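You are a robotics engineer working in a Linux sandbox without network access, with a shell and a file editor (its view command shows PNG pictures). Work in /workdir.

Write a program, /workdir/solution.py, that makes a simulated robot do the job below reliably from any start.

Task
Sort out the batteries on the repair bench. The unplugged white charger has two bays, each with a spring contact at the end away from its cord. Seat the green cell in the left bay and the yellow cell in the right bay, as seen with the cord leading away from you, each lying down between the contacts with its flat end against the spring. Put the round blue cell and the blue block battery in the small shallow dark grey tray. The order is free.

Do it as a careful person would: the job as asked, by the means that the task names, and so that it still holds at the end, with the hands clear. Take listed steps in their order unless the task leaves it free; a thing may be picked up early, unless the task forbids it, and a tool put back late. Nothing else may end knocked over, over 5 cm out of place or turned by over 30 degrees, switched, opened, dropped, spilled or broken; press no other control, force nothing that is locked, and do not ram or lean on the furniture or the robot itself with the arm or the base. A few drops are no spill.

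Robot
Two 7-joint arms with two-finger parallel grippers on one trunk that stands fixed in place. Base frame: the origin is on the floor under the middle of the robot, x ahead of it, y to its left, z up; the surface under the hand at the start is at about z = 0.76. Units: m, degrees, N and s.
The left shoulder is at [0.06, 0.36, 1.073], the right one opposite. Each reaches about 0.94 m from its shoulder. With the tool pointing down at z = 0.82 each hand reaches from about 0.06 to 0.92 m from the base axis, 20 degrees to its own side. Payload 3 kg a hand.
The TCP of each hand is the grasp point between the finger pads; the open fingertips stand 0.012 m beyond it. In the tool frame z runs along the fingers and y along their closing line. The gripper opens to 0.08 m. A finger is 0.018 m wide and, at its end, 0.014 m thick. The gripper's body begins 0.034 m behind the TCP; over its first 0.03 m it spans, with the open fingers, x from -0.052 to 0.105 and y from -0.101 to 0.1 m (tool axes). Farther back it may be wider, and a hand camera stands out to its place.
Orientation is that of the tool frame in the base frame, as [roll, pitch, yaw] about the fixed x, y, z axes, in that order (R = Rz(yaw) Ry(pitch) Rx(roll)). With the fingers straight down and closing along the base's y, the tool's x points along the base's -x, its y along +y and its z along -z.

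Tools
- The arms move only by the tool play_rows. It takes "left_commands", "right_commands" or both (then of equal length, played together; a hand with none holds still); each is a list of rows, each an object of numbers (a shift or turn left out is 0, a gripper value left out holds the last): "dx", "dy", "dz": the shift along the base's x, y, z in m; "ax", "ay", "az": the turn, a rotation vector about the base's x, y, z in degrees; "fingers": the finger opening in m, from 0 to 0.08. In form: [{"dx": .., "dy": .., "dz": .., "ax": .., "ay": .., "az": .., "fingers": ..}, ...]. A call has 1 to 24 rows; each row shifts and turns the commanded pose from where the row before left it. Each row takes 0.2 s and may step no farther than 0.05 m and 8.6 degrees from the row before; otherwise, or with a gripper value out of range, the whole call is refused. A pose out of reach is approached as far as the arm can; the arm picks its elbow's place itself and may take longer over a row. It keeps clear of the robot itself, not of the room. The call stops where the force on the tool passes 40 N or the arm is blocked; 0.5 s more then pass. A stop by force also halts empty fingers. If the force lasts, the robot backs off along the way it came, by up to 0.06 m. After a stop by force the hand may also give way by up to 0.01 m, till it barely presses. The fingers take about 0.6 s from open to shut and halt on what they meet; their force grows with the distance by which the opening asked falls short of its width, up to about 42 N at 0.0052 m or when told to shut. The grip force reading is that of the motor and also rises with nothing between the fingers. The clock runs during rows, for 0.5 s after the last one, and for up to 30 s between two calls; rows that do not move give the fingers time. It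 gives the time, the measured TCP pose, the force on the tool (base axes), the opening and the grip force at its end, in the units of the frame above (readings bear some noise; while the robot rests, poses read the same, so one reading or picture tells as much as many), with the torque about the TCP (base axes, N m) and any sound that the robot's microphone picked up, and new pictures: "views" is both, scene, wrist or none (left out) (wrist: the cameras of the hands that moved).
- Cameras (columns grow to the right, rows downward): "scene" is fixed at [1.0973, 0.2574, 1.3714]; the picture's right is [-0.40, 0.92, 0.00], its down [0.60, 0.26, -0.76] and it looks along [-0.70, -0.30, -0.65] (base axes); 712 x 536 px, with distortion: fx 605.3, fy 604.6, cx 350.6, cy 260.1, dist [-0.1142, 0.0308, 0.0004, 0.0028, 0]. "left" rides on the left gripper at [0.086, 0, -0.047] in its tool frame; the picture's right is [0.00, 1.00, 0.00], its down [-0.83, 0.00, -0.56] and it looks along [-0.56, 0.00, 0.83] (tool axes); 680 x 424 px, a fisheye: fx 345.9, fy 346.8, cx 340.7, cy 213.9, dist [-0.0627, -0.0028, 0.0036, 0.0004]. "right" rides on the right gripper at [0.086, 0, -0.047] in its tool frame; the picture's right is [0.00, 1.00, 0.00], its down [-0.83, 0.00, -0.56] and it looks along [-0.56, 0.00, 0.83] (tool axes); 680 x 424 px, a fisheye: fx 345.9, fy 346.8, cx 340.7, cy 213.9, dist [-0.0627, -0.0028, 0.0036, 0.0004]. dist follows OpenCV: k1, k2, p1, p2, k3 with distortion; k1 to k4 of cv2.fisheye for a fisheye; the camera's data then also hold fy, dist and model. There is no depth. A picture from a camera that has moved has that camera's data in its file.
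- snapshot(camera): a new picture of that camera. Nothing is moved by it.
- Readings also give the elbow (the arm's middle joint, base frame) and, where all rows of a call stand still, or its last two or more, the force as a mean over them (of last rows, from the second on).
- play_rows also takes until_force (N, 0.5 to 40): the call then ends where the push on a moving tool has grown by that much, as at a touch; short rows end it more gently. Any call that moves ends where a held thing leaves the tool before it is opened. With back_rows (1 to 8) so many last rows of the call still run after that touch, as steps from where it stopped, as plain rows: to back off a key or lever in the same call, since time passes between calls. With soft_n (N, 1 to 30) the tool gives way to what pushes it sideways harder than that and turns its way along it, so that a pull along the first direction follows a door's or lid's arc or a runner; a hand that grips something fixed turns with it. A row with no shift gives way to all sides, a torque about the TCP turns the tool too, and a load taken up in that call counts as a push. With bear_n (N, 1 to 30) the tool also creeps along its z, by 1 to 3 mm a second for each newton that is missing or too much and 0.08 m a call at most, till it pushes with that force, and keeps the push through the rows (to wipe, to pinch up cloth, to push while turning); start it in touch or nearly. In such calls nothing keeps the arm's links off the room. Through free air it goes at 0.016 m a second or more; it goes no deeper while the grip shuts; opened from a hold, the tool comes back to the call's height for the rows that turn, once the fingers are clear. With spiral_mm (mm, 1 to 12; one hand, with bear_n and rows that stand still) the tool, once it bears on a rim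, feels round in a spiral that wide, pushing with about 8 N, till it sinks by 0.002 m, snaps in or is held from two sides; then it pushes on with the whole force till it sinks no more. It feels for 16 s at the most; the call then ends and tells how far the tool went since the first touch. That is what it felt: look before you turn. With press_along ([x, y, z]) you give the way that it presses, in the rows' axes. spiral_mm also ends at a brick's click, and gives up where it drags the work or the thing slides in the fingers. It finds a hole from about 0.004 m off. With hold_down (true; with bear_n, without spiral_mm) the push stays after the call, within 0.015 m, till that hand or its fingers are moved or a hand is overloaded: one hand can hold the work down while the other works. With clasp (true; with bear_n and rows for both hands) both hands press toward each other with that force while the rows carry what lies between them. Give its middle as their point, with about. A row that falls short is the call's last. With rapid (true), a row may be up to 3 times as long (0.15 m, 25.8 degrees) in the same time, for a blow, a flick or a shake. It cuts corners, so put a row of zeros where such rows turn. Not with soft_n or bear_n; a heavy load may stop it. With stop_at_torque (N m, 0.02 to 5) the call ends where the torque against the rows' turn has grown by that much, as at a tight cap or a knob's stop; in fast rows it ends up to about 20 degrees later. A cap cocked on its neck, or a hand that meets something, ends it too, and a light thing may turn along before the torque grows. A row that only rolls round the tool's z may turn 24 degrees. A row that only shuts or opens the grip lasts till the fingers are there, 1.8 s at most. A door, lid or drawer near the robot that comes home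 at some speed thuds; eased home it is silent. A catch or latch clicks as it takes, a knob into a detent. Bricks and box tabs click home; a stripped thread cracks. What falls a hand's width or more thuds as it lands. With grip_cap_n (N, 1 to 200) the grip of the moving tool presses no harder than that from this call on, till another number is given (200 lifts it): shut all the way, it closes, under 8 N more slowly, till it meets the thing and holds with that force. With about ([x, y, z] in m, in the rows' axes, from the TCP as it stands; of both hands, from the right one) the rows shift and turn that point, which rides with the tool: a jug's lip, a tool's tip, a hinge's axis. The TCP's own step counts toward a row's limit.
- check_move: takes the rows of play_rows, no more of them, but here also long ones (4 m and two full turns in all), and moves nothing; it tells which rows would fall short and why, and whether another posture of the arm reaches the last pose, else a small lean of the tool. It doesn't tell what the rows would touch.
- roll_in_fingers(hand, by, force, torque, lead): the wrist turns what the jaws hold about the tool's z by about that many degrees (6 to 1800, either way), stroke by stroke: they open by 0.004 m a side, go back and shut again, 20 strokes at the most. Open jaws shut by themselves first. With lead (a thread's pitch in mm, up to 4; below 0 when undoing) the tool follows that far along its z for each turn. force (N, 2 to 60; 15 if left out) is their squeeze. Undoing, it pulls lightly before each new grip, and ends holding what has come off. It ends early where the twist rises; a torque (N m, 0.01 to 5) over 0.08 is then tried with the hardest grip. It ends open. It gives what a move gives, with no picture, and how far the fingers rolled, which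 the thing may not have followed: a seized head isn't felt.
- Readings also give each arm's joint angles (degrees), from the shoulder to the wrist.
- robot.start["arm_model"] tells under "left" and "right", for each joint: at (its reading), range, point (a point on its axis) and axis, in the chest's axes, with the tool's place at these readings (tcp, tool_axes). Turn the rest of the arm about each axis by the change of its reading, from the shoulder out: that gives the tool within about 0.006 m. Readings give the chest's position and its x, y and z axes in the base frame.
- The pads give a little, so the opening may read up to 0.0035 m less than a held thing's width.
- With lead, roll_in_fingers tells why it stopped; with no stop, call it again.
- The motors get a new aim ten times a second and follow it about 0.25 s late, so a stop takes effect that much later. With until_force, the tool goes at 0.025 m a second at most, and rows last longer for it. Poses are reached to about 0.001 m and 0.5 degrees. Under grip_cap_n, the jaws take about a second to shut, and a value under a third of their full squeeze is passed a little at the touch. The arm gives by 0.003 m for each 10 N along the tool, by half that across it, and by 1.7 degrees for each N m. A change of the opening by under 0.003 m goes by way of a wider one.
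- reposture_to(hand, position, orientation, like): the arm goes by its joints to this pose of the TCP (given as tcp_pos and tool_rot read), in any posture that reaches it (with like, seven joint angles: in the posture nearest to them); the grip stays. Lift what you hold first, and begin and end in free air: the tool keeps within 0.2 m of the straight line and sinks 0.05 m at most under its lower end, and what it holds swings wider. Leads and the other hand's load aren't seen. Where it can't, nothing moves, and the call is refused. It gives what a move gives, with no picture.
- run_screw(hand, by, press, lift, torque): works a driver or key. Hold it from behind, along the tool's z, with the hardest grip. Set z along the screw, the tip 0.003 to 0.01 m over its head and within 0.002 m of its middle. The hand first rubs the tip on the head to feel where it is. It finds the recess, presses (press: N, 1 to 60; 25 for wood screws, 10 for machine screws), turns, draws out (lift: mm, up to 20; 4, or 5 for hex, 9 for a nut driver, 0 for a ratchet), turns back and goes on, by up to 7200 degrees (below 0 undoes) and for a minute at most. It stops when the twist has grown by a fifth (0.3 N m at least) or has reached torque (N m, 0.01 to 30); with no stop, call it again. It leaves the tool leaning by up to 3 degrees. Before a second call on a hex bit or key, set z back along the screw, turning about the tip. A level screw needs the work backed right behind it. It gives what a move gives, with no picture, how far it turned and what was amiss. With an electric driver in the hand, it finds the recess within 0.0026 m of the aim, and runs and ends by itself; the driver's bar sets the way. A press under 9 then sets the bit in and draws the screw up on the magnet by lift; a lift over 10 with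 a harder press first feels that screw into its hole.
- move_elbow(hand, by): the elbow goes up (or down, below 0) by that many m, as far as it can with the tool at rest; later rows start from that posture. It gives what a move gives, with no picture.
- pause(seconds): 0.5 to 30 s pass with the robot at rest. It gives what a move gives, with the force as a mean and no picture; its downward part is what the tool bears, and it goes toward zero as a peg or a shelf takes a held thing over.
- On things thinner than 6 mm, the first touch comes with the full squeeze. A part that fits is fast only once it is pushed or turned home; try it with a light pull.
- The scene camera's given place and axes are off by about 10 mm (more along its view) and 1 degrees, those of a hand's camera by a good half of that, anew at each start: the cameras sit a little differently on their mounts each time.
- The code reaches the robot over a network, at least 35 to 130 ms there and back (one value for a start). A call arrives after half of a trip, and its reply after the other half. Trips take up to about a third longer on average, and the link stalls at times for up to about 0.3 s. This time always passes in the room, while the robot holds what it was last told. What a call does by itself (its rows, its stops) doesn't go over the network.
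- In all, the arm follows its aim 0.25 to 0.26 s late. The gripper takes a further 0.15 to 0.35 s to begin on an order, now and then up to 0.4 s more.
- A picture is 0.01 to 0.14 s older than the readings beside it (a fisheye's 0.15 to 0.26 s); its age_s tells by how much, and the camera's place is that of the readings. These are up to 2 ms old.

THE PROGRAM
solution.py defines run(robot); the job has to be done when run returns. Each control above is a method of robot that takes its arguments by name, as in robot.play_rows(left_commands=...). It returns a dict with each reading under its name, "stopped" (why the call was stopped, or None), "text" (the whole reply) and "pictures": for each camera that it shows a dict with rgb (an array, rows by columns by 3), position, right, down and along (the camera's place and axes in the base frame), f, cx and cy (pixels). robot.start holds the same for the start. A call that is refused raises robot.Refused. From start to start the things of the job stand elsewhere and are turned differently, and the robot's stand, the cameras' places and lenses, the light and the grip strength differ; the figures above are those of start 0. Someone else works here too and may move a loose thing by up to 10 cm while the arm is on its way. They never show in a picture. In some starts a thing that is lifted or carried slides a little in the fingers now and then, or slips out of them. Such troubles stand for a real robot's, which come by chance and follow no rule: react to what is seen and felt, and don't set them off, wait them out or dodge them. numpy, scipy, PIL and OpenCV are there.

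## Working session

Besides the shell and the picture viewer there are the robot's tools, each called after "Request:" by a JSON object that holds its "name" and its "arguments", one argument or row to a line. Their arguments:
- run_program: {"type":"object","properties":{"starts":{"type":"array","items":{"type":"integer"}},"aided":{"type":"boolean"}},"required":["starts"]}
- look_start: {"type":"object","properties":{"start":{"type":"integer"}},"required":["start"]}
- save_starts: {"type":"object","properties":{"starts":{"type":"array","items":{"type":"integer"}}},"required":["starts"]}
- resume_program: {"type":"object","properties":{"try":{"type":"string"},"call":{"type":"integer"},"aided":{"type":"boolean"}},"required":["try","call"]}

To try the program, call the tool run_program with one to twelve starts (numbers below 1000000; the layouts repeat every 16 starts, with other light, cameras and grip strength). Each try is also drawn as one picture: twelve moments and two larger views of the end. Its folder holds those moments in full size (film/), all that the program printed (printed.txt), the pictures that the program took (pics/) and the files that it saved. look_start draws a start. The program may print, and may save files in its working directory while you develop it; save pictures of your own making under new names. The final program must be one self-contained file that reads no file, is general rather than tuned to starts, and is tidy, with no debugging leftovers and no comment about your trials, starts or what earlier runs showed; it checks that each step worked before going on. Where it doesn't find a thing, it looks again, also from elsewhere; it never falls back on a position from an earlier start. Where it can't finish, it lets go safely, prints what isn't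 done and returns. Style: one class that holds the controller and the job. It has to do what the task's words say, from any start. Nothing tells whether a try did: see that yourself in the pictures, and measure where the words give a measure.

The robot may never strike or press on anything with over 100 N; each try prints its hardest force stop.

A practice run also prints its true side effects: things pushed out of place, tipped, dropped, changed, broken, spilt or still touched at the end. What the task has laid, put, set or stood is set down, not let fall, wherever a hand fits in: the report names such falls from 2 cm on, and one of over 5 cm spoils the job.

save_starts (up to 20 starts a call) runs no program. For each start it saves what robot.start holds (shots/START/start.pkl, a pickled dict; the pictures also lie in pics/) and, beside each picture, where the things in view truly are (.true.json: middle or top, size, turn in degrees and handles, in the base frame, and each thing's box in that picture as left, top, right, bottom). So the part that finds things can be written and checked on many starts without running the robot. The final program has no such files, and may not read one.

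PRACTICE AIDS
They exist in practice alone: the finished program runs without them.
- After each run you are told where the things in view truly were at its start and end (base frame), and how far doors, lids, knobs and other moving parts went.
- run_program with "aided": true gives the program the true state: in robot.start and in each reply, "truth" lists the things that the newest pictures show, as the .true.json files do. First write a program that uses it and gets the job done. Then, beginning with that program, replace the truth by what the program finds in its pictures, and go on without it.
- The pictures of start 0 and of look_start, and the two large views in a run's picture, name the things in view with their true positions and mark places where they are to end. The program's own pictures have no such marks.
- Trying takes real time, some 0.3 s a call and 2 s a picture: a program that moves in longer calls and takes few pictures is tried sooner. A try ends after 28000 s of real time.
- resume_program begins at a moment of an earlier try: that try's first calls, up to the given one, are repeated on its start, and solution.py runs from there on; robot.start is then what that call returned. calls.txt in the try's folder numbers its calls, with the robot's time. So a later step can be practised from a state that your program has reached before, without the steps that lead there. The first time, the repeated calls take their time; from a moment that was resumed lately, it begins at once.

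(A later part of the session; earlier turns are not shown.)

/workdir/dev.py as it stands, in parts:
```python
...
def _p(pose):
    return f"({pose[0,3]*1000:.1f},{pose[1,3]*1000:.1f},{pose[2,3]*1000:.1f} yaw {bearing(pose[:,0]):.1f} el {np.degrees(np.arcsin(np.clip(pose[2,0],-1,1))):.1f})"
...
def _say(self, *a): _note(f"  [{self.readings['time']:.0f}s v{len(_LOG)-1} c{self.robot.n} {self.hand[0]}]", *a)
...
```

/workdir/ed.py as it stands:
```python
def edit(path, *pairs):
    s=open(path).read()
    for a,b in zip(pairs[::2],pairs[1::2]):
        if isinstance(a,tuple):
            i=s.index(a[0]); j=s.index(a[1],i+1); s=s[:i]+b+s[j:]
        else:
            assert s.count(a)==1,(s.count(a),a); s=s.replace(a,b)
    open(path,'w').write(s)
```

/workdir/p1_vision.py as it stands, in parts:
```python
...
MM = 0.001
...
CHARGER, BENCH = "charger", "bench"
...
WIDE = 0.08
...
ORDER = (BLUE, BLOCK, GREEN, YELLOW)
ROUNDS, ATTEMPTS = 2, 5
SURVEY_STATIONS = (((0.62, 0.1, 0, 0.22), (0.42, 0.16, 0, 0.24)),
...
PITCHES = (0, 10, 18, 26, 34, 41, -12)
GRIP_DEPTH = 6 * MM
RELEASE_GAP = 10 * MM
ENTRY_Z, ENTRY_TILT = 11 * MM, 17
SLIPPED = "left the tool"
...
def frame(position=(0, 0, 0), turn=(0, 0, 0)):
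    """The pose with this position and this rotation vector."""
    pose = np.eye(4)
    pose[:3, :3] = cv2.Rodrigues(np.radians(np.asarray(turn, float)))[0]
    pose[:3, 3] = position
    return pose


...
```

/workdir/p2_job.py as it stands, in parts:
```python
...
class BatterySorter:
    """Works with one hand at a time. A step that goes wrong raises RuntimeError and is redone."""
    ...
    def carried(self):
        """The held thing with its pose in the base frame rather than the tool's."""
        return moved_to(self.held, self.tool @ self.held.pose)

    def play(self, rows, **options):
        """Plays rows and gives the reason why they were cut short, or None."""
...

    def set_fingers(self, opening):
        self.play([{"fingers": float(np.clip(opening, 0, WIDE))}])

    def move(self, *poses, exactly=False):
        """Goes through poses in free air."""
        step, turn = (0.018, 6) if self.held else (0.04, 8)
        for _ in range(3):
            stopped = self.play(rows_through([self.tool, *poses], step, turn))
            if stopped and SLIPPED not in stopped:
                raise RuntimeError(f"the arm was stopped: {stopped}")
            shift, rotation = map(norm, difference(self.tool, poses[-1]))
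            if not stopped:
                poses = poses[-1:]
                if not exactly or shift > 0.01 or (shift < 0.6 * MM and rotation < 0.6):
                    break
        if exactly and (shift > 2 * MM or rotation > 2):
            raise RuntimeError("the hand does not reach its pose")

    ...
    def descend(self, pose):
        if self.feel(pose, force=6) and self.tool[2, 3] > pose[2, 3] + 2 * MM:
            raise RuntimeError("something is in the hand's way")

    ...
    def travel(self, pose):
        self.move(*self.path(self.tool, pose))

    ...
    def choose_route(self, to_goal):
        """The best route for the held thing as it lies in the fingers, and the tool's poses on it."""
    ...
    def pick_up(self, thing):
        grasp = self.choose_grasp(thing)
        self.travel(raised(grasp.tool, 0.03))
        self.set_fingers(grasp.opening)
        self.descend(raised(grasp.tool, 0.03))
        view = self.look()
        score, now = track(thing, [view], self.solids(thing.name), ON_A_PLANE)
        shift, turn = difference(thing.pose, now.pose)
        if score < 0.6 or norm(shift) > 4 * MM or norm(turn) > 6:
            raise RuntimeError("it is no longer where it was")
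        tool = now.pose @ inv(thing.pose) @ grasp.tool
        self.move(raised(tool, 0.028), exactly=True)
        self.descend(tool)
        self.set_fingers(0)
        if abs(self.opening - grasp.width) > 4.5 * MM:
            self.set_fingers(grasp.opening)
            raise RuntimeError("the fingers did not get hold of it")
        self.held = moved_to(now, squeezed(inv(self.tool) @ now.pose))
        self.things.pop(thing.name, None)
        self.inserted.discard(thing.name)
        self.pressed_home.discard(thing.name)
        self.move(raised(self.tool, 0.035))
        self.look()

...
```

View /workdir/v/a.png

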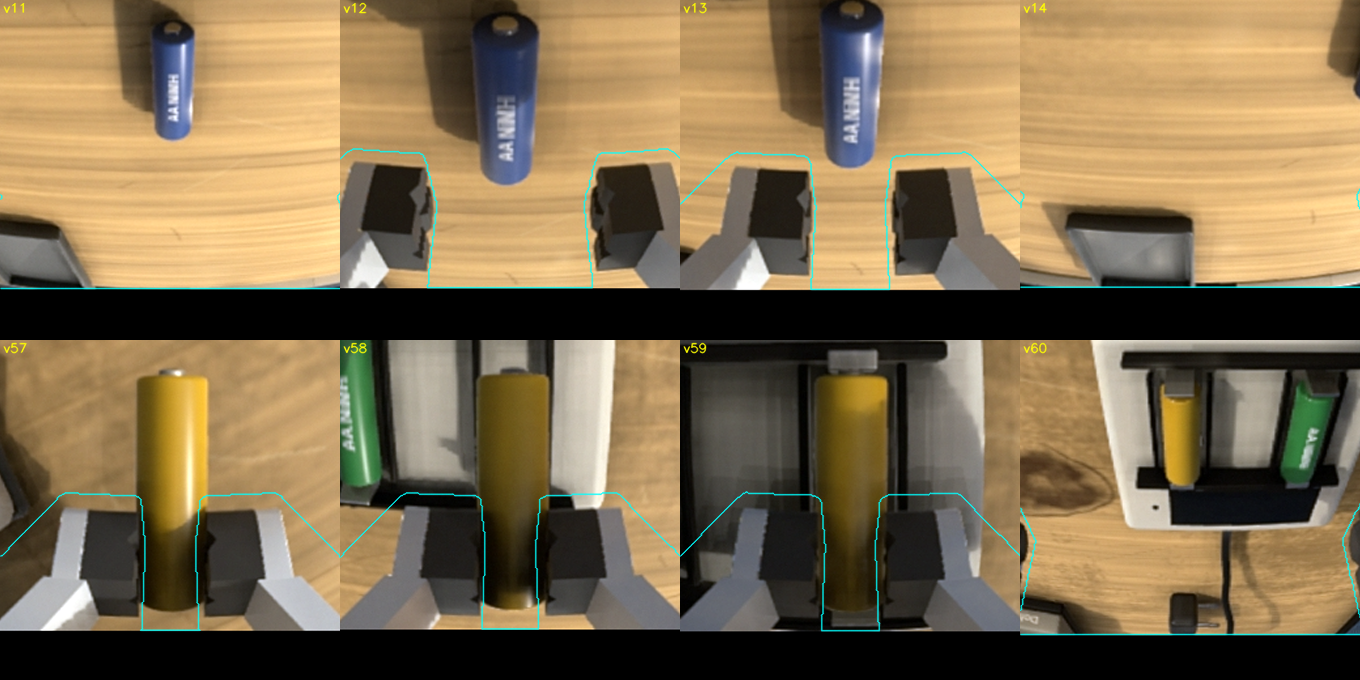

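```bash
cd /workdir && python - <<'E'
from ed import edit
edit('p2_job.py',
("    def set_fingers(","    def move("),'''    def set_fingers(self, opening, **options):
        stopped = self.play([{"fingers": float(np.clip(opening, 0, WIDE))}], **options)
        if stopped and SLIPPED not in stopped:
            raise RuntimeError(f"the fingers were stopped: {stopped}")

''',
"""        self.descend(tool)
        self.set_fingers(0)
""","""        self.descend(tool)
        for force in (GENTLE_GRIP, FULL_GRIP):
            self.set_fingers(0, grip_cap_n=force)
""")
edit('p1_vision.py',"GRIP_DEPTH = 6 * MM\n","GRIP_DEPTH = 6 * MM\nGENTLE_GRIP, FULL_GRIP = 7, 200\n")
E
cat > drop.py <<'E'


# ======== development only: drops things on purpose to exercise the recovery
_deliver = BatterySorter.deliver
_dropped = {}
def _faulty(self, to_goal):
    name = self.held.name
    route, poses = self.choose_route(to_goal)
    if route.goal != BENCH and _dropped.get(name, 0) < 1:
        _dropped[name] = _dropped.get(name, 0) + 1
        rng = np.random.default_rng(int(self.robot.start['left_tcp_pos'][0] * 1e4) + len(_LOG))
        self.travel(frame((rng.uniform(-.03, .01), rng.uniform(-.025, .025), 0)) @ poses[0])
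        _say(self, 'DROP', name, _p(self.carried.pose))
        self.readings = self.robot.play_rows(**{f"{self.hand}_commands": [{"fingers": self.opening + .008}]})
        self.set_fingers(0)
    return _deliver(self, to_goal)
BatterySorter.deliver = _faulty
E
cat > mk.sh <<'E'
#!/bin/sh
# mk.sh [dev|drop]
cd /workdir
cat p1_vision.py p2_job.py > sol.py
case "$1" in dev) cat sol.py dev.py > solution.py;; drop) cat sol.py dev.py drop.py > solution.py;; *) cp sol.py solution.py;; esac
python -c "import solution"
E
sed -i 's/ROUNDS, ATTEMPTS = 2, 5/ROUNDS, ATTEMPTS = 1, 6/' p1_vision.py; ./mk.sh drop
```

```text
(no output)
```

Request:
{"name": "run_program", "arguments": {
  "starts": [6,7,9,21],
  "aided": true
}}

```text
start 6: the program ran to its end; ended at 691 s after 459 calls; force stops 0; side effects: pedal battery was dropped, not set down; picture: runs/013_start6/film.png
truly, at the start (base frame, m): rechargeable cell middle [0.648, 0.163, 0.767], turned -54.0 degrees; left charger bay top [0.708, -0.025, 0.786], turned -90.0 degrees; rechargeable cell middle [0.645, -0.177, 0.767], turned -156.0 degrees; right charger bay top [0.708, -0.075, 0.786], turned -90.0 degrees; rechargeable cell middle [0.562, -0.163, 0.767], turned -38.0 degrees; cell tray top [0.555, 0.028, 0.764], turned -86.0 degrees; block battery middle [0.771, 0.171, 0.784], turned -159.0 degrees; right spring contact middle [0.683, -0.075, 0.793], slid to -0.0 (shut 0.0, open 0.005); left spring contact middle [0.683, -0.025, 0.793], slid to -0.0 (shut 0.0, open 0.005); battery charger middle [0.73, -0.05, 0.779], turned -90.0 degrees; lesson disc middle [0.845, -0.395, 0.761], turned -50.0 degrees; music disc middle [0.9, -0.265, 0.761], turned -90.0 degrees; cell tray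 middle [0.555, 0.028, 0.766], turned -86.0 degrees; open pedal shell middle [0.84, 0.345, 0.778], turned -114.0 degrees; pedal circuit board middle [0.865, 0.2, 0.77], turned -86.0 degrees; pliers middle [0.724, 0.525, 0.768], turned -62.0 degrees
truly, at the end (base frame, m): rechargeable cell middle [0.708, -0.025, 0.793], turned -90.0 degrees; left charger bay top [0.708, -0.025, 0.786], turned -90.0 degrees; rechargeable cell middle [0.645, -0.177, 0.767], turned -156.0 degrees; right charger bay top [0.708, -0.075, 0.786], turned -90.0 degrees; rechargeable cell middle [0.562, -0.163, 0.767], turned -38.0 degrees; cell tray top [0.555, 0.028, 0.764], turned -86.0 degrees; block battery middle [0.551, 0.021, 0.788], turned -176.0 degrees
truly, parts that move: right spring contact slides from 0 (shut) to 5 (open) mm: -0 at the start, -0 to -0 on the way, -0 at the end; left spring contact slides from 0 (shut) to 5 (open) mm: -0 at the start, -0 to 2.1 on the way, 2 at the end; heat knob turns from 0 (shut) to 270 (open) degrees: 0 at the start, 0 to 0 on the way, 0 at the end; soldering station switch turns from -12 (shut) to 12 (open) degrees: -12 at the start, -12 to -12 on the way, -12 at the end; tool drawer slides from 0 (shut) to 320 (open) mm: 0 at the start, 0 to 0 on the way, 0 at the end
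The blue cell: the charger is not where it was.
The blue cell: the charger is not where it was.
The blue cell: the charger is not where it was.
The blue cell: the charger is not where it was.
The blue cell: the charger is not where it was.
The blue cell: the charger is not where it was.
The block battery: it slipped out of the fingers.
The green cell: it slipped out of the fingers.
The green cell: the charger is not where it was.
The green cell: the charger is not where it was.
The green cell: the charger is not where it was.
The green cell: the charger is not where it was.
The yellow cell: the charger is not where it was.
The yellow cell: the charger is not where it was.
The yellow cell: the charger is not where it was.
The yellow cell: the charger is not where it was.
The yellow cell: the charger is not where it was.
The yellow cell: the charger is not where it was.
Not done: blue cell, green cell, yellow cell.
views 121 calls 459 real 686 {'play_rows': 494, 'snapshot': 133, 'check_move': 4}

start 7: the program ran to its end; ended at 386 s after 269 calls; force stops 0; side effects: pedal battery was dropped, not set down; cell was dropped, not set down; picture: runs/013_start7/film.png
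truly, at the start (base frame, m): rechargeable cell middle [0.676, 0.163, 0.767], turned -96.0 degrees; left charger bay top [0.708, 0.025, 0.786], turned -90.0 degrees; rechargeable cell middle [0.679, -0.124, 0.767], turned -38.0 degrees; right charger bay top [0.708, -0.025, 0.786], turned -90.0 degrees; rechargeable cell middle [0.56, -0.13, 0.767], turned -90.0 degrees; cell tray top [0.572, 0.046, 0.764], turned -136.0 degrees; block battery middle [0.557, 0.318, 0.784], turned 174.0 degrees; right spring contact middle [0.683, -0.025, 0.793], slid to -0.0 (shut 0.0, open 0.005); cell tray middle [0.572, 0.046, 0.766], turned -136.0 degrees; left spring contact middle [0.683, 0.025, 0.793], slid to -0.0 (shut 0.0, open 0.005); battery charger middle [0.73, 0.0, 0.779], turned -90.0 degrees; lesson disc middle [0.845, -0.345, 0.761], turned -50.0 degrees; music disc middle [0.9, -0.215, 0.761], turned -90.0 degrees; pedal circuit board middle [0.865, 0.25, 0.77], turned -86.0 degrees; open pedal shell middle [0.84, 0.395, 0.778], turned -114.0 degrees; battery charger cord middle [0.929, 0.001, 0.784]
truly, at the end (base frame, m): rechargeable cell middle [0.709, 0.025, 0.793], turned 87.0 degrees; left charger bay top [0.708, 0.025, 0.786], turned -91.0 degrees; rechargeable cell middle [0.708, -0.025, 0.793], turned 89.0 degrees; right charger bay top [0.708, -0.025, 0.786], turned -91.0 degrees; rechargeable cell middle [0.607, 0.074, 0.771], turned -130.0 degrees; cell tray top [0.577, 0.051, 0.764], turned -136.0 degrees; block battery middle [0.58, 0.048, 0.788], turned 125.0 degrees
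truly, parts that move: right spring contact slides from 0 (shut) to 5 (open) mm: -0 at the start, -0 to 2.2 on the way, 2 at the end; left spring contact slides from 0 (shut) to 5 (open) mm: -0 at the start, -0 to 2 on the way, 1.9 at the end; disc player play key slides from 0 (shut) to 2 (open) mm: -0 at the start, -0 to -0 on the way, -0 at the end; disc player lid turns from 0 (shut) to 95 (open) degrees: -0 at the start, -0 to -0 on the way, -0 at the end; lead drawer slides from 0 (shut) to 320 (open) mm: 0 at the start, 0 to 0 on the way, 0 at the end; tool drawer slides from 0 (shut) to 320 (open) mm: 0 at the start, 0 to 0 on the way, 0 at the end
The blue cell: it slipped out of the fingers.
The block battery: it slipped out of the fingers.
The green cell: it slipped out of the fingers.
The yellow cell: it slipped out of the fingers.
All four batteries are in place.
views 50 calls 269 real 392 {'play_rows': 297, 'snapshot': 58, 'check_move': 9}

start 9: the program ran to its end; ended at 520 s after 345 calls; force stops 0; side effects: cell was dropped, not set down; picture: runs/013_start9/film.png
truly, at the start (base frame, m): rechargeable cell middle [0.677, 0.165, 0.767], turned -40.0 degrees; left charger bay top [0.708, 0.025, 0.786], turned -90.0 degrees; rechargeable cell middle [0.673, -0.105, 0.767], turned 39.0 degrees; right charger bay top [0.708, -0.025, 0.786], turned -90.0 degrees; rechargeable cell middle [0.593, -0.122, 0.767], turned 121.0 degrees; cell tray top [0.395, 0.033, 0.764], turned 107.0 degrees; block battery middle [0.747, 0.125, 0.784], turned -117.0 degrees; right spring contact middle [0.683, -0.025, 0.793], slid to -0.0 (shut 0.0, open 0.005); left spring contact middle [0.683, 0.025, 0.793], slid to -0.0 (shut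 0.0, open 0.005); cell tray middle [0.395, 0.033, 0.766], turned 107.0 degrees; battery charger middle [0.73, 0.0, 0.779], turned -90.0 degrees; pedal circuit board middle [0.865, 0.25, 0.77], turned -86.0 degrees; lesson disc middle [0.845, -0.345, 0.761], turned -50.0 degrees; music disc middle [0.9, -0.215, 0.761], turned -90.0 degrees; open pedal shell middle [0.84, 0.395, 0.778], turned -114.0 degrees
truly, at the end (base frame, m): rechargeable cell middle [0.708, 0.024, 0.793], turned -90.0 degrees; left charger bay top [0.707, 0.025, 0.786], turned -90.0 degrees; rechargeable cell middle [0.707, -0.027, 0.793], turned 89.0 degrees; right charger bay top [0.707, -0.025, 0.786], turned -90.0 degrees; rechargeable cell middle [0.381, 0.069, 0.771], turned 105.0 degrees; cell tray top [0.39, 0.032, 0.764], turned 106.0 degrees; block battery middle [0.397, 0.018, 0.773], turned -74.0 degrees
truly, parts that move: right spring contact slides from 0 (shut) to 5 (open) mm: -0 at the start, -0 to 2.1 on the way, 2 at the end; left spring contact slides from 0 (shut) to 5 (open) mm: -0 at the start, -0 to 2 on the way, 1.9 at the end; lead drawer slides from 0 (shut) to 320 (open) mm: 0 at the start, 0 to 0 on the way, 0 at the end; tool drawer slides from 0 (shut) to 320 (open) mm: 0 at the start, 0 to 0 on the way, 0 at the end; soldering station switch turns from -12 (shut) to 12 (open) degrees: -12 at the start, -12 to -12 on the way, -12 at the end; disc player lid turns from 0 (shut) to 95 (open) degrees: -0 at the start, -0 to -0 on the way, -0 at the end
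The blue cell: it slipped out of the fingers.
The block battery: it slipped out of the fingers.
The green cell: it slipped out of the fingers.
The yellow cell: it slipped out of the fingers.
All four batteries are in place.
views 61 calls 345 real 510 {'play_rows': 398, 'snapshot': 70, 'check_move': 14}

start 21: the program ran to its end; ended at 625 s after 409 calls; force stops 0; side effects: pedal battery was dropped, not set down; rechargeable cell was let fall 4 cm into its place; picture: runs/013_start21/film.png
truly, at the start (base frame, m): rechargeable cell middle [0.743, 0.175, 0.767], turned 107.0 degrees; left charger bay top [0.808, 0.075, 0.786], turned -90.0 degrees; rechargeable cell middle [0.76, -0.08, 0.767], turned -90.0 degrees; right charger bay top [0.808, 0.025, 0.786], turned -90.0 degrees; rechargeable cell middle [0.692, -0.063, 0.767], turned -174.0 degrees; cell tray top [0.574, 0.216, 0.764], turned -172.0 degrees; block battery middle [0.731, 0.281, 0.784], turned 40.0 degrees; cell tray middle [0.574, 0.216, 0.766], turned -172.0 degrees; right spring contact middle [0.783, 0.025, 0.793], slid to -0.0 (shut 0.0, open 0.005); left spring contact middle [0.783, 0.075, 0.793], slid to -0.0 (shut 0.0, open 0.005); battery charger middle [0.83, 0.05, 0.779], turned -90.0 degrees; tool drawer middle [0.63, 0.385, 0.623], slid to 0.0 (shut 0.0, open 0.32); lead drawer middle [0.63, -0.285, 0.623], slid to 0.0 (shut 0.0, open 0.32)
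truly, at the end (base frame, m): rechargeable cell middle [0.802, 0.063, 0.798], turned 20.0 degrees; left charger bay top [0.808, 0.075, 0.786], turned -90.0 degrees; rechargeable cell middle [0.76, -0.08, 0.767], turned -90.0 degrees; right charger bay top [0.808, 0.025, 0.786], turned -90.0 degrees; rechargeable cell middle [0.692, -0.063, 0.767], turned -174.0 degrees; cell tray top [0.575, 0.213, 0.764], turned -172.0 degrees; block battery middle [0.579, 0.222, 0.777], turned 174.0 degrees
truly, parts that move: right spring contact slides from 0 (shut) to 5 (open) mm: -0 at the start, -0 to -0 on the way, -0 at the end; left spring contact slides from 0 (shut) to 5 (open) mm: -0 at the start, -0 to -0 on the way, -0 at the end; tool drawer slides from 0 (shut) to 320 (open) mm: 0 at the start, 0 to 0 on the way, 0 at the end; lead drawer slides from 0 (shut) to 320 (open) mm: 0 at the start, 0 to 0 on the way, 0 at the end; heat knob turns from 0 (shut) to 270 (open) degrees: 0 at the start, 0 to 0 on the way, 0 at the end
The blue cell: the charger is not where it was.
The blue cell: the charger is not where it was.
The blue cell: the charger is not where it was.
The blue cell: the charger is not where it was.
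The blue cell: the charger is not where it was.
The blue cell: the charger is not where it was.
The block battery: it slipped out of the fingers.
The green cell: it slipped out of the fingers.
The green cell: the hand cannot get at it.
The green cell: the hand cannot get at it.
The green cell: the hand cannot get at it.
The green cell: the hand cannot get at it.
The green cell: the hand cannot get at it.
The yellow cell: the charger is not where it was.
The yellow cell: the charger is not where it was.
The yellow cell: the charger is not where it was.
The yellow cell: the charger is not where it was.
The yellow cell: the charger is not where it was.
The yellow cell: the charger is not where it was.
Not done: blue cell, green cell, yellow cell.
views 109 calls 409 real 626 {'play_rows': 458, 'snapshot': 116, 'check_move': 2}
```

```bash
cd /workdir && ls && cat mk.sh && wc -l p1_vision.py p2_job.py
```

```text
b1.py
b2.pkl
b2.py
b3.py
base.py
bm.py
cal0.pkl
cal0b.pkl
cam0.py
col.py
corr0.npy
dev.py
drop.py
e1.py
e2.py
e3.py
e4.py
e5.py
ed.py
fitgeo.py
fitgeo2.py
geo.pkl
m0.pkl
mk.sh
mkpol.py
mkset.py
mont.py
old1_v1.py
old2_v1.py
ov.py
p1_vision.py
p2_job.py
pics
pol.pkl
q1.py
q2.py
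q3.py
q4.py
q5.py
q6.py
rl.py
runs
shots
single.pkl
sol.py
solution.py
start0
t1.py
t2.py
t3.py
t4.py
t5.py
t6.py
t7.py
tab.py
v
#!/bin/sh
# mk.sh [dev|drop]
cd /workdir
cat p1_vision.py p2_job.py > sol.py
case "$1" in dev) cat sol.py dev.py > solution.py;; drop) cat sol.py dev.py drop.py > solution.py;; *) cp sol.py solution.py;; esac
python -c "import solution"
  698 p1_vision.py
  649 p2_job.py
 1347 total
```

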